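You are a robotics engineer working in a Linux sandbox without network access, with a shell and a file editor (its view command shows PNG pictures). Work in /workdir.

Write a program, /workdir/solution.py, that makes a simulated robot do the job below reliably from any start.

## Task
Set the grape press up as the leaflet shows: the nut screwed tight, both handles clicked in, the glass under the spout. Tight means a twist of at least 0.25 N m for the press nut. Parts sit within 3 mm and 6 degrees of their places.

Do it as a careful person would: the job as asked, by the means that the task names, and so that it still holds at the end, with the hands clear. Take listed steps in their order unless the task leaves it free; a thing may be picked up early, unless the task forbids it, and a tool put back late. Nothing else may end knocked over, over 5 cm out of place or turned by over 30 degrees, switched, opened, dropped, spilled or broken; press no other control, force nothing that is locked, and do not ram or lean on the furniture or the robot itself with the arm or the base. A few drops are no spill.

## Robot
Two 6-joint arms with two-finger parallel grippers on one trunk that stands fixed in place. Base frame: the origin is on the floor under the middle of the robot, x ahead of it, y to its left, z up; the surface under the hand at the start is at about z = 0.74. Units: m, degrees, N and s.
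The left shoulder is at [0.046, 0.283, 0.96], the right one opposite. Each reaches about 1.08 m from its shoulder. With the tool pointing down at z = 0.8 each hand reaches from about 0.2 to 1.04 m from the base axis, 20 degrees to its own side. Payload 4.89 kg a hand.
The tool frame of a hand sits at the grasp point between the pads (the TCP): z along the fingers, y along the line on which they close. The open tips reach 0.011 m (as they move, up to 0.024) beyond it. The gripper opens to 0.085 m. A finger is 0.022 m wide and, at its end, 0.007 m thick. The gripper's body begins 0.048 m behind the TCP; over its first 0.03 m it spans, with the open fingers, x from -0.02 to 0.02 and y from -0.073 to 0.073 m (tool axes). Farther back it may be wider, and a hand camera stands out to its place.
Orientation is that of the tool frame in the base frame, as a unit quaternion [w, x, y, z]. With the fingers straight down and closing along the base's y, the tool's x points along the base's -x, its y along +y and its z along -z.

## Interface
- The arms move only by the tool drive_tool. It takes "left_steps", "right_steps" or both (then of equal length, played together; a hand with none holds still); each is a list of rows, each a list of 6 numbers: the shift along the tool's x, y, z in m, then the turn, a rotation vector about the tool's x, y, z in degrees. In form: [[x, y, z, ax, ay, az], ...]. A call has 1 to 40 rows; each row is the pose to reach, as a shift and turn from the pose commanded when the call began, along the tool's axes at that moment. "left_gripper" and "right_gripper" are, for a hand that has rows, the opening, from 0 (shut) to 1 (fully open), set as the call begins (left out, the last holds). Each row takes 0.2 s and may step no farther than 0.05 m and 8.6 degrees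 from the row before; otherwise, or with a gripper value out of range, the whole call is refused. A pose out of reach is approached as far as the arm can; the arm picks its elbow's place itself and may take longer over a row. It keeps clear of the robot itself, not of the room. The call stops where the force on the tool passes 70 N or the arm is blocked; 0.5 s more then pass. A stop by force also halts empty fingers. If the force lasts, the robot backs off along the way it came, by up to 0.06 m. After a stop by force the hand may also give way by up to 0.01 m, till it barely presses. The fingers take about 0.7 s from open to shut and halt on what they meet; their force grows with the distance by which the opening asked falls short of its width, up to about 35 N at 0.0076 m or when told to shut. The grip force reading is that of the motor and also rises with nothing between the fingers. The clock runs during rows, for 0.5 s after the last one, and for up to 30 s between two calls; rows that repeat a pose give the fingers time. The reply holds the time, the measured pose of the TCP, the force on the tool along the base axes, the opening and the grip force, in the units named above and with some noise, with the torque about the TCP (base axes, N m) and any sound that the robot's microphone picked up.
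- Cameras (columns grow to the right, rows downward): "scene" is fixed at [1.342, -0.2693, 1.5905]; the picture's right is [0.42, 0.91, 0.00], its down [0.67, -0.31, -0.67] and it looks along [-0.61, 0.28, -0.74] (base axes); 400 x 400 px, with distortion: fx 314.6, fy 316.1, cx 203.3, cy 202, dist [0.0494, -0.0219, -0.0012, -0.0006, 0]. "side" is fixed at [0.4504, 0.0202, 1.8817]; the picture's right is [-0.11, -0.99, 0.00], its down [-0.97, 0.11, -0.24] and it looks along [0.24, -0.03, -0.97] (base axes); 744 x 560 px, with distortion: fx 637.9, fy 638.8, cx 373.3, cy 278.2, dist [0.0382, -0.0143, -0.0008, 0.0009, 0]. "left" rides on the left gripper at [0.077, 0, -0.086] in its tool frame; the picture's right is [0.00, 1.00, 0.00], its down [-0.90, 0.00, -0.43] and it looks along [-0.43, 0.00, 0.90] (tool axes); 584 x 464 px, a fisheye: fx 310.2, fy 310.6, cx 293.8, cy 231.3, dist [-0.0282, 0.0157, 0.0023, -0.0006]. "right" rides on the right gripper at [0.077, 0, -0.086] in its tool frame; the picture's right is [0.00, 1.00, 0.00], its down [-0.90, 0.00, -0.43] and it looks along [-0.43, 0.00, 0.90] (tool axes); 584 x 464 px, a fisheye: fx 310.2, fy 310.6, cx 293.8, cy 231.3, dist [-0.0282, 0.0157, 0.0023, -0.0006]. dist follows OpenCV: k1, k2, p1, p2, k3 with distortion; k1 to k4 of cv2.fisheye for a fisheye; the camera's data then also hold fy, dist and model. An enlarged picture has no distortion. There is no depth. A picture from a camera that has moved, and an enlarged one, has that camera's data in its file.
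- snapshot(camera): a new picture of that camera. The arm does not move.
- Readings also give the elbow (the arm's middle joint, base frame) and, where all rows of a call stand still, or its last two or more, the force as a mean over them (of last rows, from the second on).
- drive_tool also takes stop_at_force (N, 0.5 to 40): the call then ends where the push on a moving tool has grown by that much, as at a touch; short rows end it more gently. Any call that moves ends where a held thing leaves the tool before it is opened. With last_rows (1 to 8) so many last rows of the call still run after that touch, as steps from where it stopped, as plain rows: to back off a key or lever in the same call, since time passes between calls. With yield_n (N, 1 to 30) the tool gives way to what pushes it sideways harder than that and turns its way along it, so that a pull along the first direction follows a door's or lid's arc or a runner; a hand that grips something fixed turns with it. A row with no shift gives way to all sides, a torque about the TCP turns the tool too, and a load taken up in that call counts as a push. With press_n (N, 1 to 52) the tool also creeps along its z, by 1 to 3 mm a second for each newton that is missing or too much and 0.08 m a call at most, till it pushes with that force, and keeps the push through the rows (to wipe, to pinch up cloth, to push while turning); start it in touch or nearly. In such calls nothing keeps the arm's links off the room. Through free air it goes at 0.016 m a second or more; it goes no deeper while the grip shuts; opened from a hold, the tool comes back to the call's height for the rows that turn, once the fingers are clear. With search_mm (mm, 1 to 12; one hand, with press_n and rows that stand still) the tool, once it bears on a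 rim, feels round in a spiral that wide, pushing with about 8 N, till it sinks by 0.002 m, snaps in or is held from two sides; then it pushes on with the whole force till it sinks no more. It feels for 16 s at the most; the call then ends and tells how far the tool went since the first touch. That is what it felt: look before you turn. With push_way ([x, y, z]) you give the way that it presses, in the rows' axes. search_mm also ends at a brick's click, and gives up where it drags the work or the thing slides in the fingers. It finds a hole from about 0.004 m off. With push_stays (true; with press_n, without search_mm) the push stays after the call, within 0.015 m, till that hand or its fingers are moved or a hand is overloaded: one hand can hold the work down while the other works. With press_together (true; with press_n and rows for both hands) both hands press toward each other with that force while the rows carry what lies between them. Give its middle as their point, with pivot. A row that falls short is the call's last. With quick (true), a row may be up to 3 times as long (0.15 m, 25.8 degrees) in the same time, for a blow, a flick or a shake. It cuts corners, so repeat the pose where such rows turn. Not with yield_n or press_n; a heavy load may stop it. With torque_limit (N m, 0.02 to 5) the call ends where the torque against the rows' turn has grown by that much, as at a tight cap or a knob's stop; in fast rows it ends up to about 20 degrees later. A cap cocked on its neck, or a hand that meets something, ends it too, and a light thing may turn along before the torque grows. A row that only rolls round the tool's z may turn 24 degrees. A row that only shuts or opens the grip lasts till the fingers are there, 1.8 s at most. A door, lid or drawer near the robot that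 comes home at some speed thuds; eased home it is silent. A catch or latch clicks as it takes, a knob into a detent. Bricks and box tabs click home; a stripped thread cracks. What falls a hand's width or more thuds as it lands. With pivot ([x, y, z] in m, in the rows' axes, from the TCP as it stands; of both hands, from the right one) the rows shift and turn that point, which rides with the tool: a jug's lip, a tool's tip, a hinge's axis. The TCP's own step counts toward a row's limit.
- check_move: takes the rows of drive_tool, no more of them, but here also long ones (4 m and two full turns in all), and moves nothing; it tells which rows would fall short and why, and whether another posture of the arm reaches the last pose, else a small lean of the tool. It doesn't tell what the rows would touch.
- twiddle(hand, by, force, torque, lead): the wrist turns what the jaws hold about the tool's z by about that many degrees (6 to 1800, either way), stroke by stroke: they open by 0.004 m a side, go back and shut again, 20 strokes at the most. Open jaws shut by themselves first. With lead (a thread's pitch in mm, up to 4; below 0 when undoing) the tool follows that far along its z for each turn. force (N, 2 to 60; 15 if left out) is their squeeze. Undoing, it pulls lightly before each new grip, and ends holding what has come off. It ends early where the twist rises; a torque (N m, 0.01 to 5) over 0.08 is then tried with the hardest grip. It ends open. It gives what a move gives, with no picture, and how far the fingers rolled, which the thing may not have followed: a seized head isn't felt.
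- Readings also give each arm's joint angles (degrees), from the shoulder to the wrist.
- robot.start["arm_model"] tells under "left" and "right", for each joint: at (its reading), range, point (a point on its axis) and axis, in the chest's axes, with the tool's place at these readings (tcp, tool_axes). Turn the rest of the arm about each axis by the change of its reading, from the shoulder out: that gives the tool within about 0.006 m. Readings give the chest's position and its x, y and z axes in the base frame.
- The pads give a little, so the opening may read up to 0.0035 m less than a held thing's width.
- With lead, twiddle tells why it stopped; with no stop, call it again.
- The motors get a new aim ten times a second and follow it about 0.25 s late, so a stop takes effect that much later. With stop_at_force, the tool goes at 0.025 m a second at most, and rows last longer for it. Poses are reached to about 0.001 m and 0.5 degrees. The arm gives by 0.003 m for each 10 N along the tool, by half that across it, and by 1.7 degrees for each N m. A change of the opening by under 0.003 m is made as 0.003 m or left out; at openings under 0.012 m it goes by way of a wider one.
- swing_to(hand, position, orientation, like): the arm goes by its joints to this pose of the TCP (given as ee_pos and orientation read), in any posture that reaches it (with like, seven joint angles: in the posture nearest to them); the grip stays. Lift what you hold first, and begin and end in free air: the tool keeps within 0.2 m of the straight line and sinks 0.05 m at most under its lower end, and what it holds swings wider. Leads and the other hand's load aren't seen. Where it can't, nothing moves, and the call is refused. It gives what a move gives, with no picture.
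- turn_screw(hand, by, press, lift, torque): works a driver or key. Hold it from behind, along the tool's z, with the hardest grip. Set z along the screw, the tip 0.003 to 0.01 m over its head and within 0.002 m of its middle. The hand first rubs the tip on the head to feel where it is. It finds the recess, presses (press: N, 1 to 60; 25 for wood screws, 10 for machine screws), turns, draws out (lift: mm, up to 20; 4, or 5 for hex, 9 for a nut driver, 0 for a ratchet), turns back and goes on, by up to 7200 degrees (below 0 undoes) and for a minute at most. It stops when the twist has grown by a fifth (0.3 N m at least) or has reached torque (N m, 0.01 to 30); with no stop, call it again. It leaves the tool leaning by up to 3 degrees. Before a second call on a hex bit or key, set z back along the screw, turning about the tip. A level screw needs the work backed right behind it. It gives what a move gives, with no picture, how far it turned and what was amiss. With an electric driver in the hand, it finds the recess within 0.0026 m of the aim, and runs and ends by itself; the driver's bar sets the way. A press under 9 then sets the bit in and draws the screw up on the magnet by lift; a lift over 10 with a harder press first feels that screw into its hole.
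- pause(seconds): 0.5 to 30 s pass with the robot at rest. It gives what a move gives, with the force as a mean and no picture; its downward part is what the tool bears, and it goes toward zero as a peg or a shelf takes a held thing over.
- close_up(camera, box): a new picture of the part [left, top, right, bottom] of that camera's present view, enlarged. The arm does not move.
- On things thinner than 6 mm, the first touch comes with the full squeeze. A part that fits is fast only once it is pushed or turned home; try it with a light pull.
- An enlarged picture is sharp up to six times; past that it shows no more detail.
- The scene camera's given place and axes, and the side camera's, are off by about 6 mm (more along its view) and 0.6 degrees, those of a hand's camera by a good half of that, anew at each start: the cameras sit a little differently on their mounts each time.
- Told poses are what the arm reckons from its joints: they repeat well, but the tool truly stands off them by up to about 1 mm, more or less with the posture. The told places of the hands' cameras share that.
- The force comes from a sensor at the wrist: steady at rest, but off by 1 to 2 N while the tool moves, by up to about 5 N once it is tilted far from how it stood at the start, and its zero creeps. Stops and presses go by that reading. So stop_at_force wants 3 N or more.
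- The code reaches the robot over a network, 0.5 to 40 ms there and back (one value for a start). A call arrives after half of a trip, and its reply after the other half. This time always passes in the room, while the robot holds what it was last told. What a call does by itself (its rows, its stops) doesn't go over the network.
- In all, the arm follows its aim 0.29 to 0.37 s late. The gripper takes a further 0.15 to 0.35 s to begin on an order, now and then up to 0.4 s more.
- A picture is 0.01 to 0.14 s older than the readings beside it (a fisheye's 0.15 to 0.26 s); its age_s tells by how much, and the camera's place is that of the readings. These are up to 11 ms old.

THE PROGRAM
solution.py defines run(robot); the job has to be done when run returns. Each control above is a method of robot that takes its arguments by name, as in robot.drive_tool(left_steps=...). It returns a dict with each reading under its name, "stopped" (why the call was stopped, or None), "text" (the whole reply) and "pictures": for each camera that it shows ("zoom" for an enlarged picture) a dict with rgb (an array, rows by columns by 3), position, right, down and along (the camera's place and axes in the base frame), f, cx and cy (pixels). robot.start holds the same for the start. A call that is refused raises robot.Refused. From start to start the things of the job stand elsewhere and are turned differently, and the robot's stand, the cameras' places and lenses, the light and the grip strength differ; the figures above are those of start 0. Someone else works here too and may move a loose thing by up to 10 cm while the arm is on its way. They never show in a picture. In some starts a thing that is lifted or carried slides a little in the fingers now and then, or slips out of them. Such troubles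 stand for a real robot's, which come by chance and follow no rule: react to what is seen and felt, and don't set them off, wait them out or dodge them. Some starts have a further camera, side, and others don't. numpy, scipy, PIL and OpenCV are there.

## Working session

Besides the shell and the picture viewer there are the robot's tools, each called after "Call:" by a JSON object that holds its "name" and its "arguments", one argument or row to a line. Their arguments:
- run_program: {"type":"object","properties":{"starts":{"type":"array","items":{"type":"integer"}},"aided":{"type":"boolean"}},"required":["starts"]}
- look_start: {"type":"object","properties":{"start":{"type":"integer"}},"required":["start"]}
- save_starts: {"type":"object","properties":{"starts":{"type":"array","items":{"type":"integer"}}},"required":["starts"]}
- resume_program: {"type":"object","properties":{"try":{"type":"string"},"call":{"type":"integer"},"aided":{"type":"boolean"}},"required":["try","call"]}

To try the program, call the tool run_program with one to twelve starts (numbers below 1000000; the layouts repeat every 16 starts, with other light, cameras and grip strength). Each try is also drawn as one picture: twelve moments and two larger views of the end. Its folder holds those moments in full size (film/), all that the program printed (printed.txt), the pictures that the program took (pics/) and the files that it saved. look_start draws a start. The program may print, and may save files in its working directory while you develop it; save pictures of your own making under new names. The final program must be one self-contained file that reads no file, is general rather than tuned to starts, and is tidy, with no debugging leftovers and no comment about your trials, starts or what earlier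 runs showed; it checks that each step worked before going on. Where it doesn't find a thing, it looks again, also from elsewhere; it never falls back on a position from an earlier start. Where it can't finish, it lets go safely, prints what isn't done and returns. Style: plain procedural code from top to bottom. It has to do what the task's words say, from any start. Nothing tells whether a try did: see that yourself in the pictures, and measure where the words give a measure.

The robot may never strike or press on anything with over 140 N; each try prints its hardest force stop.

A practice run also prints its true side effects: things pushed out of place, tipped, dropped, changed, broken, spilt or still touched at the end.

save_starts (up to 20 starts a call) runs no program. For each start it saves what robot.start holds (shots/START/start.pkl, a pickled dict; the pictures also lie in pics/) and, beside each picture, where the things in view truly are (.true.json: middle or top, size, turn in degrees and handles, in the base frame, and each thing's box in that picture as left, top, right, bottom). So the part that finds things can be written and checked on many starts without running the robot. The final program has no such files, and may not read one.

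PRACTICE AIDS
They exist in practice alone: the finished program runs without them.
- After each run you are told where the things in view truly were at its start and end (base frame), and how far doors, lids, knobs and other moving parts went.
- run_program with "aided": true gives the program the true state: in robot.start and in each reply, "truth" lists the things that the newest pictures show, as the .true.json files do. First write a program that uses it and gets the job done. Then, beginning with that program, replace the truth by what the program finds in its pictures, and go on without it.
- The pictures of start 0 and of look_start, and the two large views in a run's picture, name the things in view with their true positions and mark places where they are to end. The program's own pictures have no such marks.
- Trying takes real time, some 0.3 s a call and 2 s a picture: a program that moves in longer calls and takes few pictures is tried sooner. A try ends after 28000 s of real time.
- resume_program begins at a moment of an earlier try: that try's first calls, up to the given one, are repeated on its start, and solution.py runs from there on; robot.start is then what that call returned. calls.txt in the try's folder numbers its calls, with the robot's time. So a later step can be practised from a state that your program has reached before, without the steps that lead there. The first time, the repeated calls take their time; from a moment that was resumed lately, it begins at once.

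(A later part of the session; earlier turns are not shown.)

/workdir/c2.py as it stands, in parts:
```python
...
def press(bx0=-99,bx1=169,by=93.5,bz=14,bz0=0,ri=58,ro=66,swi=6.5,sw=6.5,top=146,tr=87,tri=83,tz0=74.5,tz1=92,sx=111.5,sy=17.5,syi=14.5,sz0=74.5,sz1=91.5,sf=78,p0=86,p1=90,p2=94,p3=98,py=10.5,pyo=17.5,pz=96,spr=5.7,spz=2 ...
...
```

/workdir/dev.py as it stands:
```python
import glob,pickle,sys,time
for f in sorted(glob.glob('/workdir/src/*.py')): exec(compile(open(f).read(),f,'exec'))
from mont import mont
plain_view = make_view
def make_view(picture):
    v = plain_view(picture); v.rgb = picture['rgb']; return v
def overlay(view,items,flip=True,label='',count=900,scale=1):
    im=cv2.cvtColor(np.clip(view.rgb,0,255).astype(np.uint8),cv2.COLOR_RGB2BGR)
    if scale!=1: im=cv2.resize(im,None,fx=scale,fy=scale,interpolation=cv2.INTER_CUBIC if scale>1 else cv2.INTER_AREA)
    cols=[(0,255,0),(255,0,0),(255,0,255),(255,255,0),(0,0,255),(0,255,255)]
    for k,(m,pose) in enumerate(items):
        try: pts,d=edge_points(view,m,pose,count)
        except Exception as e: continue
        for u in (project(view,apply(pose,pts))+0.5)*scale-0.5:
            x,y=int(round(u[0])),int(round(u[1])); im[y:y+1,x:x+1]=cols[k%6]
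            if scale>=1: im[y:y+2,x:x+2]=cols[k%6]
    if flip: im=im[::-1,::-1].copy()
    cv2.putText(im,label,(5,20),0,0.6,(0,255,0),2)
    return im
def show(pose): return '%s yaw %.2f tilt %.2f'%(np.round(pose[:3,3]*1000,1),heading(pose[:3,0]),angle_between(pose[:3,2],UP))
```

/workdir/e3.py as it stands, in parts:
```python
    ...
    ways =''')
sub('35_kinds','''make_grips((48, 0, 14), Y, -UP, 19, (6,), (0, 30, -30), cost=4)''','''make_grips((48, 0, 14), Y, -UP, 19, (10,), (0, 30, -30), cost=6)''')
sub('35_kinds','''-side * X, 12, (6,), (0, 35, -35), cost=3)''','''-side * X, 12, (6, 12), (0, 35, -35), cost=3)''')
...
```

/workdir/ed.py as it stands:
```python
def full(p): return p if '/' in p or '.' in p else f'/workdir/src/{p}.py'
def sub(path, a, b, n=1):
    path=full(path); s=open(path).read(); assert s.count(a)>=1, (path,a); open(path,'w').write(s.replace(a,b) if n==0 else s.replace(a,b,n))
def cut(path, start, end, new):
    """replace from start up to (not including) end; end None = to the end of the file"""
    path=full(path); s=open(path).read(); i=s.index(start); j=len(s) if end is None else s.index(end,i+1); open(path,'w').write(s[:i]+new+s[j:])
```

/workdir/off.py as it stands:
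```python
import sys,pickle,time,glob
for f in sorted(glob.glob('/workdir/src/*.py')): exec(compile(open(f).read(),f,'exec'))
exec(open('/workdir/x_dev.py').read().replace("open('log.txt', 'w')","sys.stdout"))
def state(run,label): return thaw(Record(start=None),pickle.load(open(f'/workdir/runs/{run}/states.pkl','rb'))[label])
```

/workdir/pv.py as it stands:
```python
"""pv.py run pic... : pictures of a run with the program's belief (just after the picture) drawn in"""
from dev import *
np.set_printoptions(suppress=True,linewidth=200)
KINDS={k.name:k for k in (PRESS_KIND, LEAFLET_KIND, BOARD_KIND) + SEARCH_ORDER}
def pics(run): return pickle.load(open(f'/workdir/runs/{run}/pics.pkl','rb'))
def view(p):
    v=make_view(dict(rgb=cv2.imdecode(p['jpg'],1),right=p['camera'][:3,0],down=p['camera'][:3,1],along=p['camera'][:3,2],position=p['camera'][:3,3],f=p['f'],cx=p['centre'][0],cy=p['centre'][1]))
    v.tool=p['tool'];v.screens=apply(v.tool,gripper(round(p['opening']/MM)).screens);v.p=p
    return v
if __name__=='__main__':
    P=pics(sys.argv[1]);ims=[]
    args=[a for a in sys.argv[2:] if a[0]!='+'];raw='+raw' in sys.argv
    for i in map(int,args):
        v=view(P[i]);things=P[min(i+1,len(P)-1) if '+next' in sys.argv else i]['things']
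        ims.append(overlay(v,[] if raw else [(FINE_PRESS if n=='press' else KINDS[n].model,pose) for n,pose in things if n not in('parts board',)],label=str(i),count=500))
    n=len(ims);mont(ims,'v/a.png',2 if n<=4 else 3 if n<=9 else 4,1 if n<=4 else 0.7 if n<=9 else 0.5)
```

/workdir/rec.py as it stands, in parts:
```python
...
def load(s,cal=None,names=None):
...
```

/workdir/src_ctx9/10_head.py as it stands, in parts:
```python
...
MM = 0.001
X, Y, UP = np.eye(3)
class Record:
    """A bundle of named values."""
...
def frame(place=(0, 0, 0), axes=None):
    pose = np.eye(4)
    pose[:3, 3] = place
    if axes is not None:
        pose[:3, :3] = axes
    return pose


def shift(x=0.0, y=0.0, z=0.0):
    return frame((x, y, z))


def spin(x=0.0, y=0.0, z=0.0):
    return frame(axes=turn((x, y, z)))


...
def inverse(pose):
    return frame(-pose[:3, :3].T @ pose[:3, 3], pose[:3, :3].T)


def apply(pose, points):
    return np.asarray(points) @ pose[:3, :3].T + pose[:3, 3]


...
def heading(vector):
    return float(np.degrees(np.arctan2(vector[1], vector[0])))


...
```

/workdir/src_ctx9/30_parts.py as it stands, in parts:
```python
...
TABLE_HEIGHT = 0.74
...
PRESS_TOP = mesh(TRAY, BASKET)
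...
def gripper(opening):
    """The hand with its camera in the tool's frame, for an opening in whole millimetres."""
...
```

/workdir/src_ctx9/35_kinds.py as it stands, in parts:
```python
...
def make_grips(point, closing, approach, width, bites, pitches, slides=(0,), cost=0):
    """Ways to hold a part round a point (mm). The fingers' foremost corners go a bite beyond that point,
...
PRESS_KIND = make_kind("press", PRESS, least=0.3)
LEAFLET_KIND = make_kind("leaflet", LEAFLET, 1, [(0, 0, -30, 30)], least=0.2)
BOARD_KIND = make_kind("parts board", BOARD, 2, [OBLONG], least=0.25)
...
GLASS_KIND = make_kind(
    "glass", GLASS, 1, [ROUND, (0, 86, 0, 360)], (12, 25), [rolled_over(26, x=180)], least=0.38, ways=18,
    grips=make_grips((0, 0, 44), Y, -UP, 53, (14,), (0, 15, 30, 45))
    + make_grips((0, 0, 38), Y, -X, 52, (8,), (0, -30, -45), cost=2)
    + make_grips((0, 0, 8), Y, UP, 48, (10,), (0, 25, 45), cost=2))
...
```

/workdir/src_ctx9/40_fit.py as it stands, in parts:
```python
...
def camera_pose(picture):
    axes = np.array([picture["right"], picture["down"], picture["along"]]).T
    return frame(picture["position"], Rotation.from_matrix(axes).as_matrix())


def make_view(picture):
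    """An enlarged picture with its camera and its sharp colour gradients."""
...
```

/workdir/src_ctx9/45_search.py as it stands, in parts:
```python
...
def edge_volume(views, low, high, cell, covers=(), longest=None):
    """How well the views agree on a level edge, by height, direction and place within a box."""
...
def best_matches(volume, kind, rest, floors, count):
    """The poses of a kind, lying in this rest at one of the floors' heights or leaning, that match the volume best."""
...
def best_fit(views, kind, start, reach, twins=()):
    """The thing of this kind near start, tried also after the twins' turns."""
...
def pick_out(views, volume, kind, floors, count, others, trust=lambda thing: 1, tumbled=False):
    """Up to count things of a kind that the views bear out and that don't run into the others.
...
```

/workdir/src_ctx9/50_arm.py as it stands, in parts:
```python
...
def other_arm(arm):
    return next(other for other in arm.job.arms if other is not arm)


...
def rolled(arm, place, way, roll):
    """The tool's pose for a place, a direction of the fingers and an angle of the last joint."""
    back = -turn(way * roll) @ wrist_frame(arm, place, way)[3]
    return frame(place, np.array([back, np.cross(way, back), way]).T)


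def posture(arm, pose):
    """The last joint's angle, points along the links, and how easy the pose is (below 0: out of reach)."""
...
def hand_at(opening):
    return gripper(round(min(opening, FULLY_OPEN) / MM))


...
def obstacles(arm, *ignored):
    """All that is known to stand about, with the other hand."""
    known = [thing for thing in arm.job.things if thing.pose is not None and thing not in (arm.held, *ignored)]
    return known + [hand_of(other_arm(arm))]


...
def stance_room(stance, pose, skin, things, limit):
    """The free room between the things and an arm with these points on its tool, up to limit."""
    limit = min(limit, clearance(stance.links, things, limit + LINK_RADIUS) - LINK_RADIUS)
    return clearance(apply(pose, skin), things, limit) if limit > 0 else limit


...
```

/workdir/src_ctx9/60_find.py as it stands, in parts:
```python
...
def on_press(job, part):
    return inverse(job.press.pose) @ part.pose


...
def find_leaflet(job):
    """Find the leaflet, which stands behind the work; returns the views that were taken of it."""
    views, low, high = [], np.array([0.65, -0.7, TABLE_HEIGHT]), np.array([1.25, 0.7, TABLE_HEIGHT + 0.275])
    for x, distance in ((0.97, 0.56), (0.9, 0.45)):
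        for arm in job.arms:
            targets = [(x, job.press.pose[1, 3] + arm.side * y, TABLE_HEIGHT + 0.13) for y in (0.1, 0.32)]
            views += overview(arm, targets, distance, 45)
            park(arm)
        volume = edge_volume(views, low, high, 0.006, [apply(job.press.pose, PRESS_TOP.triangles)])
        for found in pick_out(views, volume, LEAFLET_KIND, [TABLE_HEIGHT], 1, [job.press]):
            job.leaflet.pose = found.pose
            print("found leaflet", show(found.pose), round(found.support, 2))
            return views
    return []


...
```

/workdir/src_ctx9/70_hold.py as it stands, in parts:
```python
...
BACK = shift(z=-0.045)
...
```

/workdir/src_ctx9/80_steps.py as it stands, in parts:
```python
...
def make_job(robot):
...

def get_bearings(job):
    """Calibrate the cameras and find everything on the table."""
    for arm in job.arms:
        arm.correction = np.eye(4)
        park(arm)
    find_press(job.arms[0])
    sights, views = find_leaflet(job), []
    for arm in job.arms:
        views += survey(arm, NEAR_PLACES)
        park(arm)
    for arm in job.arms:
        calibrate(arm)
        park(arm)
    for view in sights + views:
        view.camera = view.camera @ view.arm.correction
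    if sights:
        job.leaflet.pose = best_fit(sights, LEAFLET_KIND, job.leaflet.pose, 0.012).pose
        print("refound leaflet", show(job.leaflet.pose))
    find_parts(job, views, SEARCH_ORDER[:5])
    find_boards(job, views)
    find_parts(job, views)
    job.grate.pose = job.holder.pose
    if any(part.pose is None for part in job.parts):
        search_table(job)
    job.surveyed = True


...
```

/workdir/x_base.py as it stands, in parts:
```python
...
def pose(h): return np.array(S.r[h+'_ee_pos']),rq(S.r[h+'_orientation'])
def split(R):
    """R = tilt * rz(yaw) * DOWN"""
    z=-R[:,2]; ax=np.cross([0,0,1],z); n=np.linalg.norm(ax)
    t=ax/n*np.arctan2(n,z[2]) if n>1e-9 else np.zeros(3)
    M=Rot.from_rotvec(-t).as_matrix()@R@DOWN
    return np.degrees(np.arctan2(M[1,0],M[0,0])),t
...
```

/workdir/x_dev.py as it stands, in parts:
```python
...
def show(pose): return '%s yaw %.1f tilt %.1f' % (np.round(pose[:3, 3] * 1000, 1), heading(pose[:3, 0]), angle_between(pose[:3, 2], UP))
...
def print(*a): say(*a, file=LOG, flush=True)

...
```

View /workdir/v/a.png

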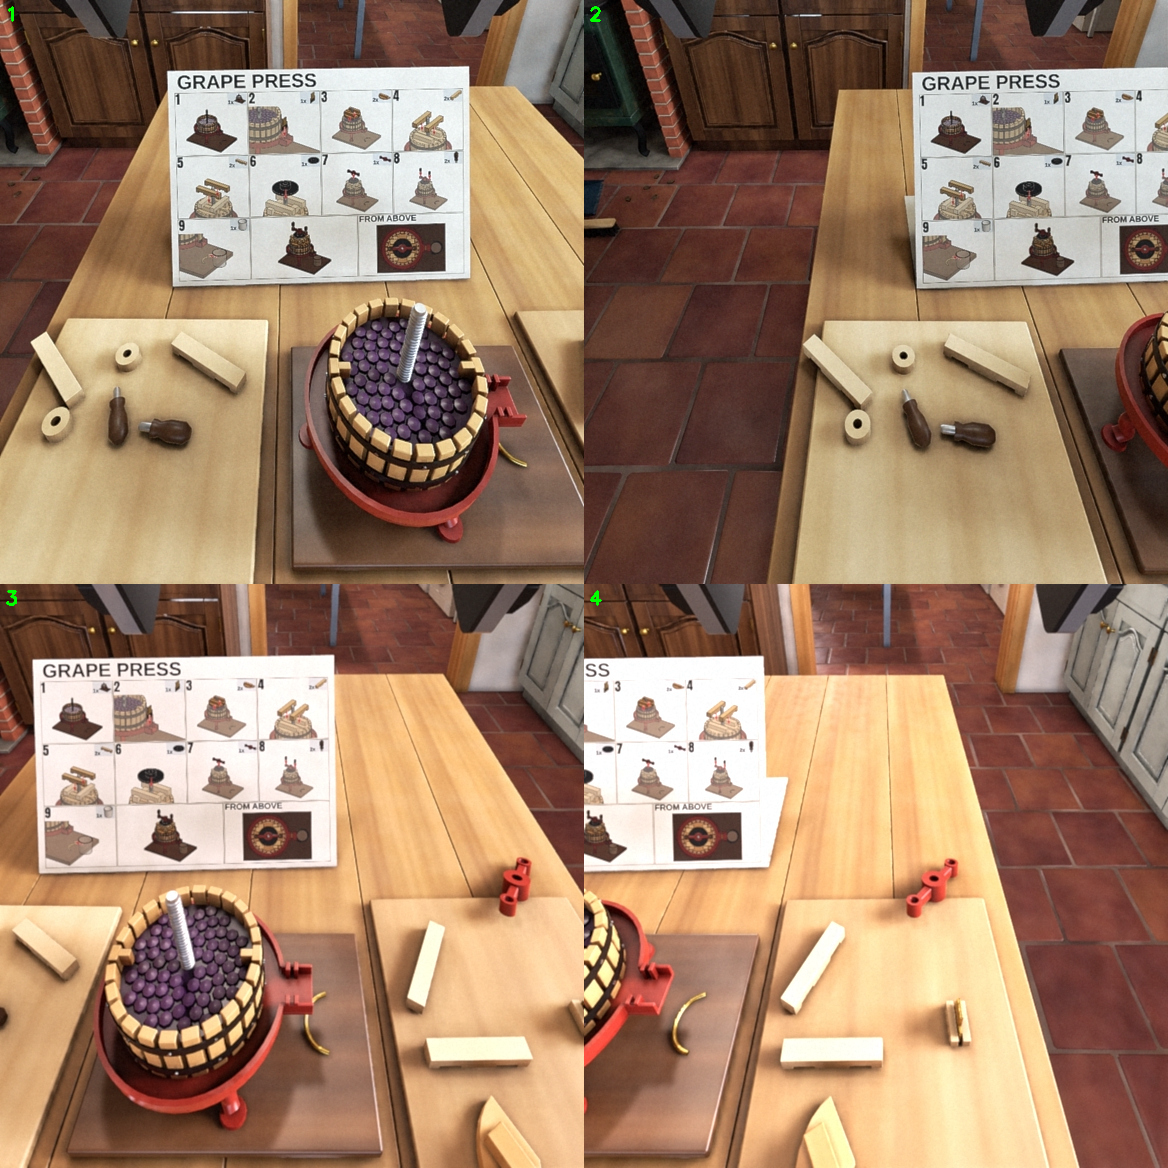

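```bash
cd /workdir && cat > d19.py <<'E'
from off import *
import pv
def V(p):
    v=make_view(dict(rgb=cv2.imdecode(p['jpg'],1),right=p['camera'][:3,0],down=p['camera'][:3,1],along=p['camera'][:3,2],position=p['camera'][:3,3],f=p['f'],cx=p['centre'][0],cy=p['centre'][1]))
    v.screens=apply(p['tool'],gripper(round(p['opening']/MM)).screens);return v
low, high = np.array([0.65, -0.7, TABLE_HEIGHT]), np.array([1.25, 0.7, TABLE_HEIGHT + 0.275])
for r in sys.argv[1:]:
    job=state(r,'bearings');P=pv.pics(r);views=[V(p) for p in P[1:5]]
    true=job.leaflet.pose if '116' not in r else frame((.972,.09,.74))
    for cell in (0.006,0.009,0.012):
        t0=time.process_time()
        volume = edge_volume(views, low, high, cell, [apply(job.press.pose, PRESS_TOP.triangles)])
        M=best_matches(volume,LEAFLET_KIND,LEAFLET_KIND.rests[0],[TABLE_HEIGHT],12)
        near=[i for i,m in enumerate(M) if np.linalg.norm((m-true)[:2,3])<0.03]
        out=[]
        for i in near[:2]:
            f=best_fit(views,LEAFLET_KIND,M[i],2*cell);out.append((i,((M[i]-true)[:2,3]*1000).round(),round(f.support,2)))
        print(r,cell,out,round(time.process_time()-t0,1))
        if '116' in r:
            for m in M: 
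                f=best_fit(views,LEAFLET_KIND,m,2*cell);print('    ',show(m),'->',show(f.pose),round(f.support,2))
E
python d19.py 027_start116
```

```text
027_start116 0.006 [] 1.3
     [679.8   8.7 738.9] yaw -0.6 tilt 0.0 -> [687.    9.2 739.8] yaw -0.6 tilt 0.2 0.14
     [679.8 -33.3 738.9] yaw -0.6 tilt 0.0 -> [686.  -41.2 740.7] yaw 0.3 tilt 0.4 0.15
     [668.   99.  738.9] yaw 4.0 tilt 0.0 -> [681.5 103.6 740.4] yaw 2.2 tilt 0.2 0.16
     [673.8 -87.3 738.9] yaw -0.6 tilt 0.0 -> [686.2 -87.8 738.8] yaw -0.5 tilt 0.1 0.17
     [685.9  35.6 738.9] yaw -2.8 tilt 0.0 -> [687.1  34.2 739.7] yaw -0.8 tilt 0.1 0.12
     [679.9 131.6 738.9] yaw -2.8 tilt 0.0 -> [688.2 131.5 739.9] yaw -0.8 tilt 0.1 0.1
     [673.8  77.9 738.9] yaw 1.7 tilt 0.0 -> [687.6  81.7 740.5] yaw -0.6 tilt 0.2 0.11
     [679.8 -66.1 738.9] yaw 1.7 tilt 0.0 -> [686.3 -61.7 738.8] yaw -0.5 tilt 0.1 0.21
     [685.9 209.6 738.9] yaw -2.8 tilt 0.0 -> [686.5 202.2 739.5] yaw 0.2 tilt 0.1 0.27
     [ 674.1 -147.6  738.9] yaw -5.1 tilt 0.0 -> [ 684.6 -156.4  738.8] yaw -1.0 tilt 0.1 0.15
     [ 679.8 -132.1  738.9] yaw 1.7 tilt 0.0 -> [ 685.8 -128.3  738.5] yaw -0.6 tilt 0.0 0.24
     [698.4 119.2 738.9] yaw -7.4 tilt 0.0 -> [688.8 112.1 739. ] yaw -1.7 tilt 0.2 0.16
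027_start116 0.009 [(11, array([ 2., 10.]), 0.49)] 1.1
     [676.8  10.3 738.9] yaw 0.6 tilt 0.0 -> [687.1  14.  739.9] yaw -0.5 tilt 0.2 0.13
     [676.8 -88.7 738.9] yaw 0.6 tilt 0.0 -> [686.2 -87.8 738.8] yaw -0.5 tilt 0.1 0.16
     [676.8  82.3 738.9] yaw 0.6 tilt 0.0 -> [687.7  81.4 740.4] yaw -0.6 tilt 0.2 0.11
     [676.8 -34.7 738.9] yaw 0.6 tilt 0.0 -> [687.4 -42.8 740.6] yaw 0.8 tilt 0.3 0.16
     [676.8 127.3 738.9] yaw 0.6 tilt 0.0 -> [687.5 131.3 740.3] yaw -0.5 tilt 0.1 0.11
     [ 676.8 -160.7  738.9] yaw 0.6 tilt 0.0 -> [ 685.1 -161.4  738.8] yaw -0.8 tilt 0.1 0.19
     [695.2  54.8 738.9] yaw -6.2 tilt 0.0 -> [687.5  50.4 739.6] yaw -0.6 tilt 0.2 0.16
     [676.8 172.3 738.9] yaw 0.6 tilt 0.0 -> [686.1 179.2 739.6] yaw 0.4 tilt 0.2 0.19
     [974.   15.  738.9] yaw 4.0 tilt 0.0 -> [971.3   6.9 737.2] yaw 1.2 tilt 0.2 0.19
     [965.   51.  738.9] yaw 4.0 tilt 0.0 -> [972.3  80.6 735.5] yaw 1.8 tilt 0.3 0.56
     [642.1  78.5 738.9] yaw 10.8 tilt 0.0 -> [646.5  65.  738.5] yaw 13.0 tilt 0.1 0.15
     [973.8 100.3 738.9] yaw 0.6 tilt 0.0 -> [971.1  81.9 736.1] yaw 1.5 tilt 0.2 0.49
027_start116 0.012 [(5, array([ 2., -0.]), 0.56)] 1.1
     [673.8   5.9 738.9] yaw 1.7 tilt 0.0 -> [687.1  12.4 740.1] yaw -0.5 tilt 0.1 0.12
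     [673.8  77.9 738.9] yaw 1.7 tilt 0.0 -> [687.5  80.9 740.5] yaw -0.5 tilt 0.2 0.12
     [673.8 -54.1 738.9] yaw 1.7 tilt 0.0 -> [686.1 -51.3 741.4] yaw 0.4 tilt 0.2 0.16
     [ 673.8 -114.1  738.9] yaw 1.7 tilt 0.0 -> [ 686.  -108.8  739. ] yaw -0.5 tilt 0.0 0.14
     [673.8 137.9 738.9] yaw 1.7 tilt 0.0 -> [687.5 141.  739.7] yaw -0.5 tilt 0.2 0.09
     [973.8  89.9 738.9] yaw 1.7 tilt 0.0 -> [972.4  80.8 735.5] yaw 1.8 tilt 0.3 0.56
     [974.2  24.2 738.9] yaw 6.2 tilt 0.0 -> [971.5  33.6 736.7] yaw 1.1 tilt 0.3 0.17
     [673.8 197.9 738.9] yaw 1.7 tilt 0.0 -> [686.5 202.2 739.5] yaw 0.2 tilt 0.1 0.27
     [ 686.2 -167.8  738.9] yaw 6.2 tilt 0.0 -> [ 685.2 -161.8  738.7] yaw -0.7 tilt 0.1 0.19
     [973.8 149.9 738.9] yaw 1.7 tilt 0.0 -> [968.4 151.3 737.2] yaw 0.9 tilt 0.1 0.13
     [ 673.8 -222.1  738.9] yaw 1.7 tilt 0.0 -> [ 685.1 -216.2  737.8] yaw -0.5 tilt 0.1 0.22
     [782.2 444.2 738.9] yaw 6.2 tilt 0.0 -> [776.7 450.1 738.6] yaw 6.2 tilt 0.0 0.17
```

```bash
cd /workdir && cat > e9.py <<'E'
from ed import *
sub('35_kinds','[(0, 0, -30, 30)], least=0.2)','[(0, 0, -30, 30)], least=0.4)')
sub('60_find','''    views, low, high = [], np.array([0.65, -0.7, TABLE_HEIGHT]), np.array([1.25, 0.7, TABLE_HEIGHT + 0.275])
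''','''    views, low = [], np.array([job.press.pose[0, 3] + 0.05, -0.7, TABLE_HEIGHT])
    high = np.array([1.25, 0.7, TABLE_HEIGHT + 0.275])
''')
sub('60_find','''        volume = edge_volume(views, low, high, 0.006, [apply(job.press.pose, PRESS_TOP.triangles)])
        for found in pick_out(views, volume, LEAFLET_KIND, [TABLE_HEIGHT], 1, [job.press]):''','''        volume = edge_volume(views, low, high, 0.008, [apply(job.press.pose, PRESS_TOP.triangles)])
        for found in pick_out(views, volume, LEAFLET_KIND, [TABLE_HEIGHT], 6, [job.press]):''')
E
python e9.py; cat > d19.py <<'E'
from off import *
import pv
def V(p):
    v=make_view(dict(rgb=cv2.imdecode(p['jpg'],1),right=p['camera'][:3,0],down=p['camera'][:3,1],along=p['camera'][:3,2],position=p['camera'][:3,3],f=p['f'],cx=p['centre'][0],cy=p['centre'][1]))
    v.screens=apply(p['tool'],gripper(round(p['opening']/MM)).screens);return v
for r in sys.argv[1:]:
    r=r.split('/')[-1]
    job=state(r,'bearings');P=pv.pics(r);views=[V(p) for p in P[1:5]]
    low, high = np.array([job.press.pose[0,3]+0.05, -0.7, TABLE_HEIGHT]), np.array([1.25, 0.7, TABLE_HEIGHT + 0.275])
    true=job.leaflet.pose if '116' not in r else frame((.972,.09,.74))
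    t0=time.process_time();cell=0.008
    volume = edge_volume(views, low, high, cell, [apply(job.press.pose, PRESS_TOP.triangles)])
    M=best_matches(volume,LEAFLET_KIND,LEAFLET_KIND.rests[0],[TABLE_HEIGHT],32)
    F=[best_fit(views,LEAFLET_KIND,m,2*cell) for m in M]
    near=[(i,round(f.support,2)) for i,f in enumerate(F) if np.linalg.norm((f.pose-true)[:2,3])<0.02]
    far=max(f.support for f in F if np.linalg.norm((f.pose-true)[:2,3])>0.02)
    print(r,round((true-job.press.pose)[0,3],3),near,round(far,2),round(time.process_time()-t0,1))
E
nproc; ls -d runs/02[67]* | xargs -P 4 -n 6 python d19.py
```

```text
2
026_start106 0.197 [(0, 0.59)] 0.43 2.7
027_start112 0.28 [(1, 0.67), (3, 0.63)] 0.38 2.7
027_start118 0.196 [(0, 0.72), (27, 0.38)] 0.4 2.7
026_start100 0.192 [(0, 0.64)] 0.4 2.7
027_start119 0.257 [(0, 0.7), (2, 0.32)] 0.41 2.8
026_start107 0.293 [(0, 0.58)] 0.37 3.0
027_start113 0.227 [(0, 0.68), (10, 0.75)] 0.41 2.9
026_start101 0.163 [(0, 0.69)] 0.39 3.0
026_start108 0.222 [(2, 0.57), (16, 0.17)] 0.37 2.8
027_start120 0.292 [(0, 0.64)] 0.45 2.9
027_start114 0.275 [(0, 0.58), (2, 0.59)] 0.36 3.0
026_start102 0.196 [(0, 0.62), (26, 0.56)] 0.42 2.9
026_start109 0.206 [(1, 0.27), (5, 0.68)] 0.42 3.0
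026_start103 0.258 [(0, 0.53), (2, 0.59)] 0.4 2.7
027_start121 0.18 [(0, 0.69)] 0.41 3.0
027_start115 0.194 [(0, 0.72)] 0.39 2.9
027_start122 0.196 [(0, 0.68)] 0.5 2.8
027_start116 0.192 [(1, 0.56)] 0.33 2.7
026_start104 0.293 [(0, 0.71)] 0.39 2.9
026_start110 0.19 [(0, 0.59)] 0.47 3.0
027_start117 0.164 [(0, 0.64), (9, 0.62)] 0.41 2.7
027_start124 0.221 [(2, 0.57), (29, 0.5)] 0.37 2.9
026_start105 0.186 [(0, 0.67), (1, 0.67)] 0.41 2.9
026_start111 0.205 [(0, 0.67), (1, 0.38), (16, 0.55)] 0.4 2.9
```

```bash
cd /workdir && tail -60 runs/027_start124/log.txt | cut -c1-200 | head -50; cat > t9.py <<'E'
from off import *
job=state('027_start124','open1')
print(show(job.press.pose),show(job.leaflet.pose),show(job.nut.pose))
seat=job.seats[-1];part=[p for p in job.parts if p.kind is GLASS_KIND][0];print(show(part.pose))
goal=job.press.pose@seat.pose;offs=seat.way@job.press.pose[:3,:3].T
for arm in job.arms:
    o=other_arm(arm);o.aim=rolled(o, np.array([0.45, 0.52 * o.side, TABLE_HEIGHT + 0.33]), -UP, 0)
    things=obstacles(arm,part)
    for gi,g in enumerate(GLASS_KIND.grips[:14]):
        row=[]
        for a in GLASS_KIND.alike:
            tool=goal@a@g.pose
            poses=[tool, tool @ shift(z=-0.02), tool @ BACK] + [shift(*offset) @ tool for offset in offs]
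            e=min(posture(arm,p).ease for p in poses)
            if e<0.05: row.append('   e  ');continue
            rs=[(min(stance_room(posture(arm,p),p,hand_at(g.width+0.004).skin,[t],0.02) for p in poses),t.kind.name[:2] if t.kind else 'ot') for t in things]
            r=min(rs);row.append('%s%4.0f'%(r[1],r[0]*1000))
        print(arm.name[0],gi,' '.join(row))
E
python t9.py
```

```text
Setback: there is no way to hold the glass
== STATE setback6 call 647 t 1501.0 real 1410 cpu 200
   (pic 212 call 649 t=1504) 
   (pic 213 call 651 t=1508) 
refit glass [ 626.3 -474.6  752.1] yaw 21.1 tilt 0.2 0.51 [0.5  0.52]
holds right 191 0
holds left 2 0
   (pic 214 call 654 t=1518) 
   (pic 215 call 656 t=1522) 
refit glass [ 626.5 -474.7  751.8] yaw 20.5 tilt 0.2 0.52 [0.51 0.53]
holds right 191 0
holds left 1 0
   (pic 216 call 659 t=1532) 
   (pic 217 call 661 t=1535) 
refit glass [ 626.4 -474.8  752.4] yaw 21.6 tilt 0.2 0.51 [0.48 0.53]
holds right 191 0
holds left 2 0
   (pic 218 call 664 t=1545) 
   (pic 219 call 666 t=1549) 
refit glass [ 626.5 -474.5  751.9] yaw 20.3 tilt 0.2 0.52 [0.52 0.52]
holds right 191 0
holds left 1 0
Setback: there is no way to hold the glass
== STATE setback7 call 667 t 1554.9 real 1448 cpu 213
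   (pic 220 call 669 t=1558) 
   (pic 221 call 671 t=1562) 
refit glass [ 626.5 -474.5  751.7] yaw 22.7 tilt 0.3 0.53 [0.5  0.53]
holds right 193 0
holds left 3 0
   (pic 222 call 674 t=1572) 
   (pic 223 call 676 t=1576) 
refit glass [ 626.4 -474.5  751.7] yaw 23.5 tilt 0.2 0.53 [0.52 0.54]
holds right 193 0
holds left 3 0
   (pic 224 call 679 t=1585) 
   (pic 225 call 681 t=1589) 
refit glass [ 626.5 -474.4  751.5] yaw 23.4 tilt 0.2 0.52 [0.49 0.54]
holds right 193 0
holds left 3 0
   (pic 226 call 684 t=1599) 
   (pic 227 call 686 t=1603) 
refit glass [ 626.3 -474.7  752. ] yaw 19.7 tilt 0.2 0.52 [0.5  0.52]
holds right 191 0
holds left 1 0
Setback: there is no way to hold the glass
== STATE setback8 call 687 t 1608.9 real 1486 cpu 226
Not done: the glass isn't in its place.
FINAL press believed-true [1.  0.2] 0.2
FINAL tasting glass      [ -79.3 -352.8   38.3] yaw -132 tilt 0
FINAL brass grate        [91.  -0.4 97.2] yaw 180 tilt 3
[ 704.  -120.9  739.8] yaw 0.2 tilt 0.0 [924.8  57.1 741.8] yaw -7.6 tilt 0.6 [ 703.9 -120.7  943.8] yaw -27.0 tilt 0.2
[ 626.6 -475.2  750.7] yaw 0.6 tilt 0.4
l 0    e      e      e      e      e      e      e      e      e      e      e      e      e      e      e      e      e      e  
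l 1    e      e      e      e      e      e      e      e      e      e      e      e      e      e      e      e      e      e  Traceback (most recent call last):
  File "/workdir/t9.py", line 16, in <module>
    rs=[(min(stance_room(posture(arm,p),p,hand_at(g.width+0.004).skin,[t],0.02) for p in poses),t.kind.name[:2] if t.kind else 'ot') for t in things]
                                                                                                                   ^^^^^^
AttributeError: 'Record' object has no attribute 'kind'
```

```bash
cd /workdir && sed -i "s/t.kind.name\[:2\] if t.kind else 'ot'/t.kind.name[:2] if getattr(t,'kind',0) else 'ot'/" t9.py && python t9.py; python pv.py 027_start124 1 2 3 4 +raw
```

```text
[ 704.  -120.9  739.8] yaw 0.2 tilt 0.0 [924.8  57.1 741.8] yaw -7.6 tilt 0.6 [ 703.9 -120.7  943.8] yaw -27.0 tilt 0.2
[ 626.6 -475.2  750.7] yaw 0.6 tilt 0.4
l 0    e      e      e      e      e      e      e      e      e      e      e      e      e      e      e      e      e      e  
l 1    e      e      e      e      e      e      e      e      e      e      e      e      e      e      e      e      e      e  
l 2    e      e      e      e      e      e      e   pr  -8    e      e      e      e      e      e      e      e      e      e  
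l 3    e      e      e      e      e      e      e   pr  -8    e      e      e      e      e      e      e      e      e      e  
l 4    e      e      e      e      e   pr  -9 pr  -9 no -14    e   ha -68 ha -65    e      e      e      e      e      e      e  
l 5    e      e      e      e      e   pr  -8 pr  -9 no -14 ha -29 ha -68 ha -65    e      e      e      e      e      e      e  
l 6    e      e      e      e   pr  -7 pr  -9 pr -11 no -19    e   pr -70 ha -60    e      e      e      e      e      e      e  
l 7    e      e      e      e   pr  -7 pr  -9 pr -11 no -19 th -57 pr -70 ha -60    e      e      e      e      e      e      e  
l 8    e      e      e      e      e      e      e      e      e      e      e      e      e      e      e      e      e      e  
l 9    e      e      e      e      e      e   ot-113 ot-113 ot-113 ot-113    e      e      e      e      e      e      e      e  
l 10    e      e      e      e   pr  -2 pr -10 pr -19    e      e   no -66 pr -62    e      e      e      e      e      e      e  
l 11    e      e      e      e   pr  -2 pr -10 pr -19 pr -21 pr -62 no -66 pr -62    e      e      e      e      e      e      e  
l 12    e      e      e      e   pr  -5 pr  -9 pr -14 pr -21    e   pr -69 th -56    e      e      e      e      e      e      e  
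l 13    e      e      e      e   pr  -5 pr  -9 pr -14 pr -21 th -56 pr -69 th -56    e      e      e      e      e      e      e  
r 0 ha -24 ha -24 ha -24 ha -24 ha -24 ha -24 ha -24 ha -24 ha -24 ha -24    e   ha -24 ha -24 ha -24 ha -24 ha -24 ha -24 ha -24
r 1 ha -24    e   ha -24 ha -24 ha -24 ha -24 ha -24 ha -24 ha -24 ha -24 ha -24 ha -24 ha -24 ha -24 ha -24 ha -24 ha -24 ha -24
r 2    e      e      e      e   ha -17 ha -27 ha -34 ha -36 ha -40 ha -39    e   ha -34 ha -23 ha -13 pr  -8 pr  -7 pr  -1    e  
r 3    e      e      e      e   ha -17 ha -27 ha -34 ha -36 ha -40 ha -39 ha -40 ha -34 ha -23 ha -13 pr  -9 pr  -7 pr  -1    e  
r 4    e      e      e      e      e   ha -42 ha -54 ha -70 ha -73 nu -53    e   nu -31 pr  -9 pr  -9 pr  -8 pr  -3    e      e  
r 5    e      e      e      e      e   ha -42 ha -54 ha -70 ha -73 nu -53 ha -63 nu -31 pr  -9 pr  -9 pr  -8 pr  -3    e      e  
r 6    e      e      e      e      e   ha -33 nu -66 ha -65 th -57    e      e   no -18 pr -11 pr  -9 pr  -7    e      e      e  
r 7    e      e      e      e      e   ha -33 nu -66 ha -65 th -57 pr -70 th -56 no -18 pr -11 pr  -9 pr  -7    e      e      e  
r 8    e      e      e      e      e      e      e      e      e      e      e      e      e      e      e      e      e      e  
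r 9    e      e      e      e      e      e      e      e   ot-113 ot-113 ot-113 ot-113    e      e      e      e      e      e  
r 10    e      e      e      e      e      e   no -70 pr -65 pr -62    e      e   pr -21 pr -19 pr -10 pr  -2    e      e      e  
r 11    e      e      e      e      e      e   no -70 pr -65 pr -62 no -66 pr -62 pr -21 pr -19 pr -10 pa  -3    e      e      e  
r 12    e      e      e      e      e      e   pr -66 ha -63 th -56    e      e   pr -21 pr -14 pr  -9 pr  -5    e      e      e  
r 13    e      e      e      e      e      e   pr -66 ha -63 th -56 pr -69 th -56 pr -21 pr -14 pr  -9 pr  -5    e      e      e  
```

View /workdir/v/a.png

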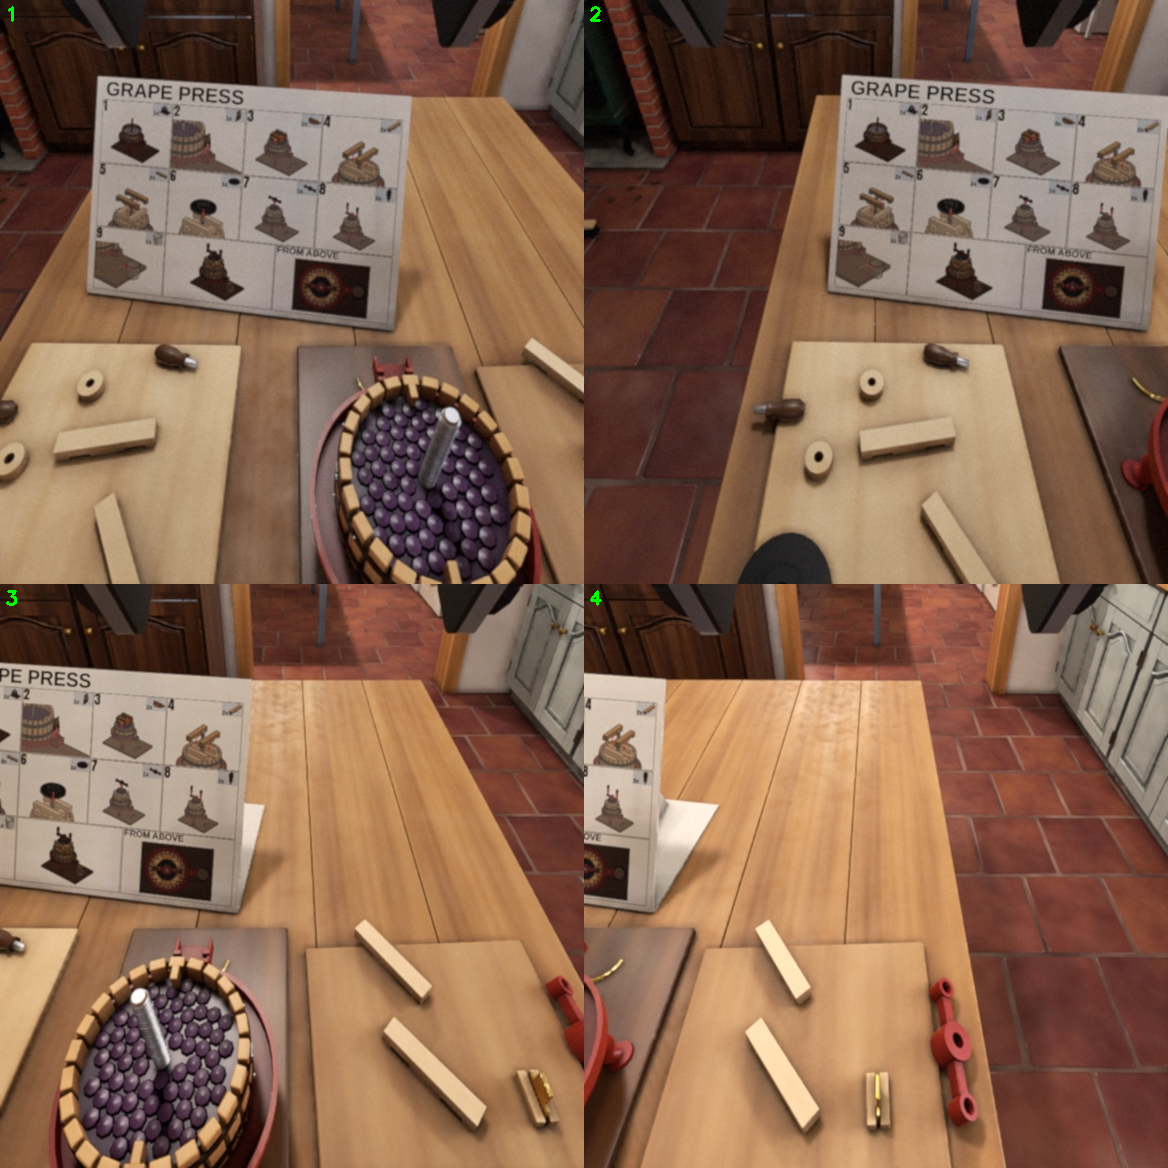

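```bash
cd /workdir && cat > t10.py <<'E'
from off import *
import glob
for r in sorted(glob.glob('runs/02[67]*'),key=lambda r:int(r.split('start')[1])%16):
    S=pickle.load(open(r+'/states.pkl','rb'));r=r.split('/')[1]
    a=state(r,'bearings');b=state(r,list(S)[-1])
    first=[l for l in open(f'runs/{r}/log.txt') if l.startswith('found press')][0][12:45]
    print(r,int(r.split('start')[1])%16,first,'|',show(a.press.pose),'|',show(b.press.pose),'| leaf',(a.leaflet.pose[:2,3]*1000).round(), 'nut',round(heading(on_press(b,b.nut)[:3,0])) if b.nut.seat else None)
E
python t10.py; python - <<'E'
from off import *
j=state('027_start124','open1');a=j.arms[1]
print({k:v for k,v in vars(a).items() if k in('base','offset','crank','upper','fore','link','length')})
E
```

```text
027_start112 0 [704.3 -10.  739.4] yaw 177.2 til | [701.5 -13.2 740.3] yaw 176.6 tilt 0.0 | [701.7 -13.5 740.1] yaw 176.7 tilt 0.2 | leaf [981. 211.] nut -54
027_start113 1 [698.7 -59.5 739. ] yaw -178.2 ti | [692.5 -57.8 740.1] yaw -178.6 tilt 0.1 | [692.5 -58.4 740.2] yaw -178.7 tilt 0.2 | leaf [919. 166.] nut 149
027_start114 2 [612.9  53.5 739.1] yaw -0.8 tilt | [612.3  51.2 740.3] yaw -0.9 tilt 0.1 | [612.3  50.7 740.4] yaw -1.0 tilt 0.2 | leaf [887. 242.] nut -55
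027_start115 3 [633.3 128.7 739.3] yaw -90.0 til | [630. 135. 740.] yaw -90.0 tilt 0.1 | [630.1 135.  740.1] yaw -90.1 tilt 0.1 | leaf [824. 297.] nut -58
027_start116 4 [779.1  36.3 740.2] yaw -90.0 til | [779.9  35.8 740.2] yaw -89.9 tilt 0.2 | [780.   35.8 740. ] yaw -90.0 tilt 0.2 | leaf [688. 207.] nut None
026_start100 4 [775.4  34.8 739.7] yaw -89.9 til | [780.3  35.9 740.7] yaw -90.2 tilt 0.1 | [780.6  36.2 740.8] yaw -90.3 tilt 0.0 | leaf [972.  88.] nut -53
027_start117 5 [766.7 -17.7 739.7] yaw -89.9 til | [764.4 -20.  741.5] yaw -90.3 tilt 0.3 | [764.7 -20.2 742. ] yaw -90.4 tilt 0.3 | leaf [928. 124.] nut 130
026_start101 5 [762.2 -19.2 739.6] yaw -89.9 til | [763.6 -20.  739.5] yaw -90.0 tilt 0.2 | [763.9 -19.6 740.1] yaw -90.1 tilt 0.2 | leaf [926. 124.] nut -29
027_start118 6 [730.  132.  739.2] yaw -89.6 til | [730.5 135.4 740.1] yaw -90.5 tilt 0.2 | [731.5 135.3 740.2] yaw -90.5 tilt 0.1 | leaf [927. 283.] nut -58
026_start102 6 [729.2 133.  739.3] yaw -90.1 til | [730.3 135.1 740.6] yaw -90.1 tilt 0.1 | [730.9 135.1 740.8] yaw -90.3 tilt 0.1 | leaf [926. 283.] nut 125
026_start103 7 [721.5 -38.1 740.4] yaw -177.4 ti | [722.5 -32.5 740. ] yaw -176.8 tilt 0.0 | [722.9 -32.7 740.1] yaw -176.7 tilt 0.1 | leaf [981. 149.] nut -29
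027_start119 7 [721.1 -32.2 739.7] yaw -176.6 ti | [722.4 -32.7 739.8] yaw -176.7 tilt 0.0 | [722.2 -33.  740. ] yaw -176.8 tilt 0.1 | leaf [980. 150.] nut -32
026_start104 8 [635.4  64.4 740.7] yaw -8.7 tilt | [636.3  64.9 740. ] yaw -9.6 tilt 0.1 | [636.6  66.  740. ] yaw -9.9 tilt 0.1 | leaf [929. 222.] nut 152
027_start120 8 [635.7  61.2 738.8] yaw -9.3 tilt | [636.2  65.4 740.1] yaw -9.5 tilt 0.2 | [636.3  66.1 740.4] yaw -9.9 tilt 0.2 | leaf [928. 222.] nut 147
026_start105 9 [682.1 -19.2 739.9] yaw -0.1 tilt | [680.3 -14.5 739.6] yaw -90.2 tilt 0.2 | [680.3 -14.8 740.1] yaw -90.2 tilt 0.1 | leaf [866.  84.] nut -32
027_start121 9 [677.  -17.4 740.5] yaw -89.9 til | [680.2 -15.3 738.9] yaw -90.5 tilt 0.2 | [680.4 -15.7 739.4] yaw -90.5 tilt 0.2 | leaf [860.  81.] nut 155
027_start122 10 [722.5 -71.6 740.4] yaw -176.1 ti | [725.7 -67.3 740.1] yaw -176.0 tilt 0.1 | [726.2 -67.  740.1] yaw -176.0 tilt 0.1 | leaf [921. 133.] nut 153
026_start106 10 [725.5 -69.3 740.2] yaw -176.6 ti | [726.5 -68.2 740.1] yaw -176.2 tilt 0.0 | [726.6 -68.4 740.3] yaw -176.2 tilt 0.1 | leaf [924. 133.] nut 153
026_start107 11 [544.1  41.5 740. ] yaw -1.4 tilt | [546.5  43.9 740.2] yaw -1.7 tilt 0.2 | [546.9  44.3 740.3] yaw -1.8 tilt 0.0 | leaf [840. 249.] nut -30
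026_start108 12 [ 705.4 -123.4  740.7] yaw 0.2 ti | [ 704.1 -119.6  739.1] yaw 0.2 tilt 0.2 | [ 703.8 -121.   740.7] yaw 0.3 tilt 0.2 | leaf [926.  57.] nut 150
027_start124 12 [ 704.8 -119.7  738.9] yaw 0.3 ti | [ 703.6 -121.4  739.3] yaw 0.1 tilt 0.1 | [ 704.  -120.9  739.8] yaw 0.2 tilt 0.0 | leaf [925.  57.] nut -27
026_start109 13 [630.  135.7 739.2] yaw -90.7 til | [629.8 135.4 740.2] yaw -90.1 tilt 0.2 | [630.4 135.8 739.9] yaw -90.1 tilt 0.1 | leaf [836. 308.] nut 149
026_start110 14 [683.  -14.7 740.2] yaw -89.9 til | [680.2 -15.3 740.3] yaw -90.2 tilt 0.2 | [680.4 -15.  740.5] yaw -90.4 tilt 0.1 | leaf [871.  50.] nut 152
026_start111 15 [631.5 -18.6 740.5] yaw -89.6 til | [629.9 -15.4 740.4] yaw -90.3 tilt 0.1 | [630.5 -15.5 740.3] yaw -90.3 tilt 0.1 | leaf [835.  85.] nut 152
{'base': array([ 0.060268, -0.420176,  0.9599  ]), 'offset': np.float64(0.13392858983344674), 'crank': np.float64(0.13799438207909753), 'upper': np.float64(0.42504218459351994), 'fore': np.float64(0.39195476891375586), 'link': np.float64(0.10002015260546379), 'length': np.float64(0.24207633234031053)}
```

```bash
cd /workdir && cat > t9.py <<'E'
from off import *
job=state('027_start124','open1')
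seat=job.seats[-1];part=[p for p in job.parts if p.kind is GLASS_KIND][0]
goal=job.press.pose@seat.pose;offs=np.array([(14,0,50),(12,0,6)])*MM@job.press.pose[:3,:3].T
for arm in job.arms[1:]:
    o=other_arm(arm);o.aim=rolled(o, np.array([0.45, 0.52 * o.side, TABLE_HEIGHT + 0.33]), -UP, 0)
    things=obstacles(arm,part)
    for bite in (14,8):
      for pitch in (5,8,11,15,20,25,30):
        g=make_grips((0,0,44),Y,-UP,53,(bite,),(pitch,))[0]
        row=[]
        for az in range(-90,50,10):
            tool=goal@spin(z=az)@g.pose
            poses=[tool, tool @ shift(z=-0.02), tool @ BACK] + [shift(*offset) @ tool for offset in offs]
            e=min(posture(arm,p).ease for p in poses)
            if e<0.05: row.append(' e%4.1f'%e);continue
            rs=[(min(stance_room(posture(arm,p),p,hand_at(g.width+0.008).skin,[t],0.02) for p in poses),t.kind.name[:2] if getattr(t,'kind',0) else 'ot') for t in things]
            r=min(rs);row.append('%s%4.0f'%(r[1],r[0]*1000))
        print(bite,'%2d'%pitch,' '.join(row))
E
python t9.py; ls runs/027_start124/film | head -20
```

```text
14  5 ha -25 ha -23 ha -22 ha -21 ha -20 ha -18 ha -17 ha -16 ha -16 ha -15 ha -15 ha -15 ha -15 ha -16
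14  8 ha -23 ha -21 ha -19 ha -17 ha -15 ha -13 ha -12 ha -10 ha  -9 ha  -8 ha  -8 ha  -8 ha  -8 ha -10
14 11 ha -18 ha -16 ha -14 ha -12 ha  -9 ha  -7 ha  -4 ha  -2 ha  -1 ha   0 ha   1 ha   1 ha  -0 ha  -3
14 15 ha -10 pr  -9 pr  -8 pr  -7 pr  -3 pr  -0 pr   5  e 0.0  e-0.1  e-0.2  e-0.2  e-0.2  e-0.2  e-0.2
14 20 pr  -9 pr  -9 pr  -8 pr  -6 pr  -2 pr   2  e-0.1  e-0.3  e-0.4  e-0.5  e-0.6  e-0.6  e-0.6  e-0.5
14 25 pr  -9 pr  -8 pr  -7 pr  -4 pr  -1  e-0.1  e-0.4  e-0.6  e-0.8  e-1.0  e-1.1  e-1.1  e-1.1  e-1.0
14 30 pr  -8 pr  -8 pr  -6 pr  -3  e 0.0  e-0.3  e-0.7  e-1.0  e-1.2  e-1.4  e-1.5  e-1.5  e-1.5  e-1.4
8  5 ha -19 ha -17 ha -16 ha -15 ha -14 ha -12 ha -11 ha -10 ha -10 ha  -9 ha  -9 ha  -9 ha  -9 ha -10
8  8 ha -17 ha -15 ha -13 ha -11 ha  -9 ha  -8 ha  -6 ha  -4 ha  -3 ha  -2 ha  -2 ha  -2 ha  -2 ha  -4
8 11 ha -13 ha -10 pr  -8 pr  -8 pr  -4 ha  -1 ha   1 ha   3 ha   5 no   5 no   6  e 0.0 pr   5 pr   1
8 15 pr  -9 pr  -8 pr  -7 pr  -7 pr  -3 pr   1 pr   5  e-0.0  e-0.1  e-0.2  e-0.3  e-0.3  e-0.3  e-0.2
8 20 pr  -9 pr  -8 pr  -8 pr  -5 pr  -2 pr   2  e-0.1  e-0.3  e-0.5  e-0.6  e-0.7  e-0.7  e-0.7  e-0.6
8 25 pr  -9 pr  -9 pr  -8 pr  -5 pr  -1  e-0.1  e-0.4  e-0.6  e-0.9  e-1.0  e-1.1  e-1.1  e-1.1  e-1.0
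8 30 pr  -9 pr  -9 pr  -8 pr  -5  e 0.0  e-0.3  e-0.7  e-1.0  e-1.2  e-1.4  e-1.5  e-1.6  e-1.5  e-1.4
00_0s.png
01_40s.png
02_95s.png
03_177s.png
04_259s.png
05_361s.png
06_564s.png
07_790s.png
08_981s.png
09_1156s.png
10_1424s.png
11_1610s.png
```

```bash
cd /workdir && cat > t11.py <<'E'
from off import *
import json
out=[]
for s in (0,):
  st=pickle.load(open(f'shots/{s}/start.pkl','rb'))
  job=make_job(Record(start=st))
  for cam in ('scene','side'):
    p=st['pictures'][cam];img=p['rgb'][:,:,::-1].copy();k=3 if cam=='scene' else 2
    img=cv2.resize(img,None,fx=k,fy=k,interpolation=cv2.INTER_CUBIC)
    C=camera_pose(p)
    for arm in job.arms:
        L=posture(arm,arm.aim).links.reshape(6,6,3)
        for i,q in enumerate(np.r_[L[0,2:],L[-1,-1:]]):
            l=apply(inverse(C),q);x=l[:2]/l[2];x=x*(1+0.045*x@x);px=(x*p['f']+(p['cx'],p['cy'])+0.5)*k
            for r,c in ((0.045,(0,255,0)),(0.065,(0,0,255))): cv2.circle(img,tuple(px.astype(int).tolist()),int(r/l[2]*p['f']*k),c,1)
    out.append(img)
cv2.imwrite('v/a.png',out[0]);cv2.imwrite('v/b.png',out[1])
E
python t11.py
```

```text
(no output)
```

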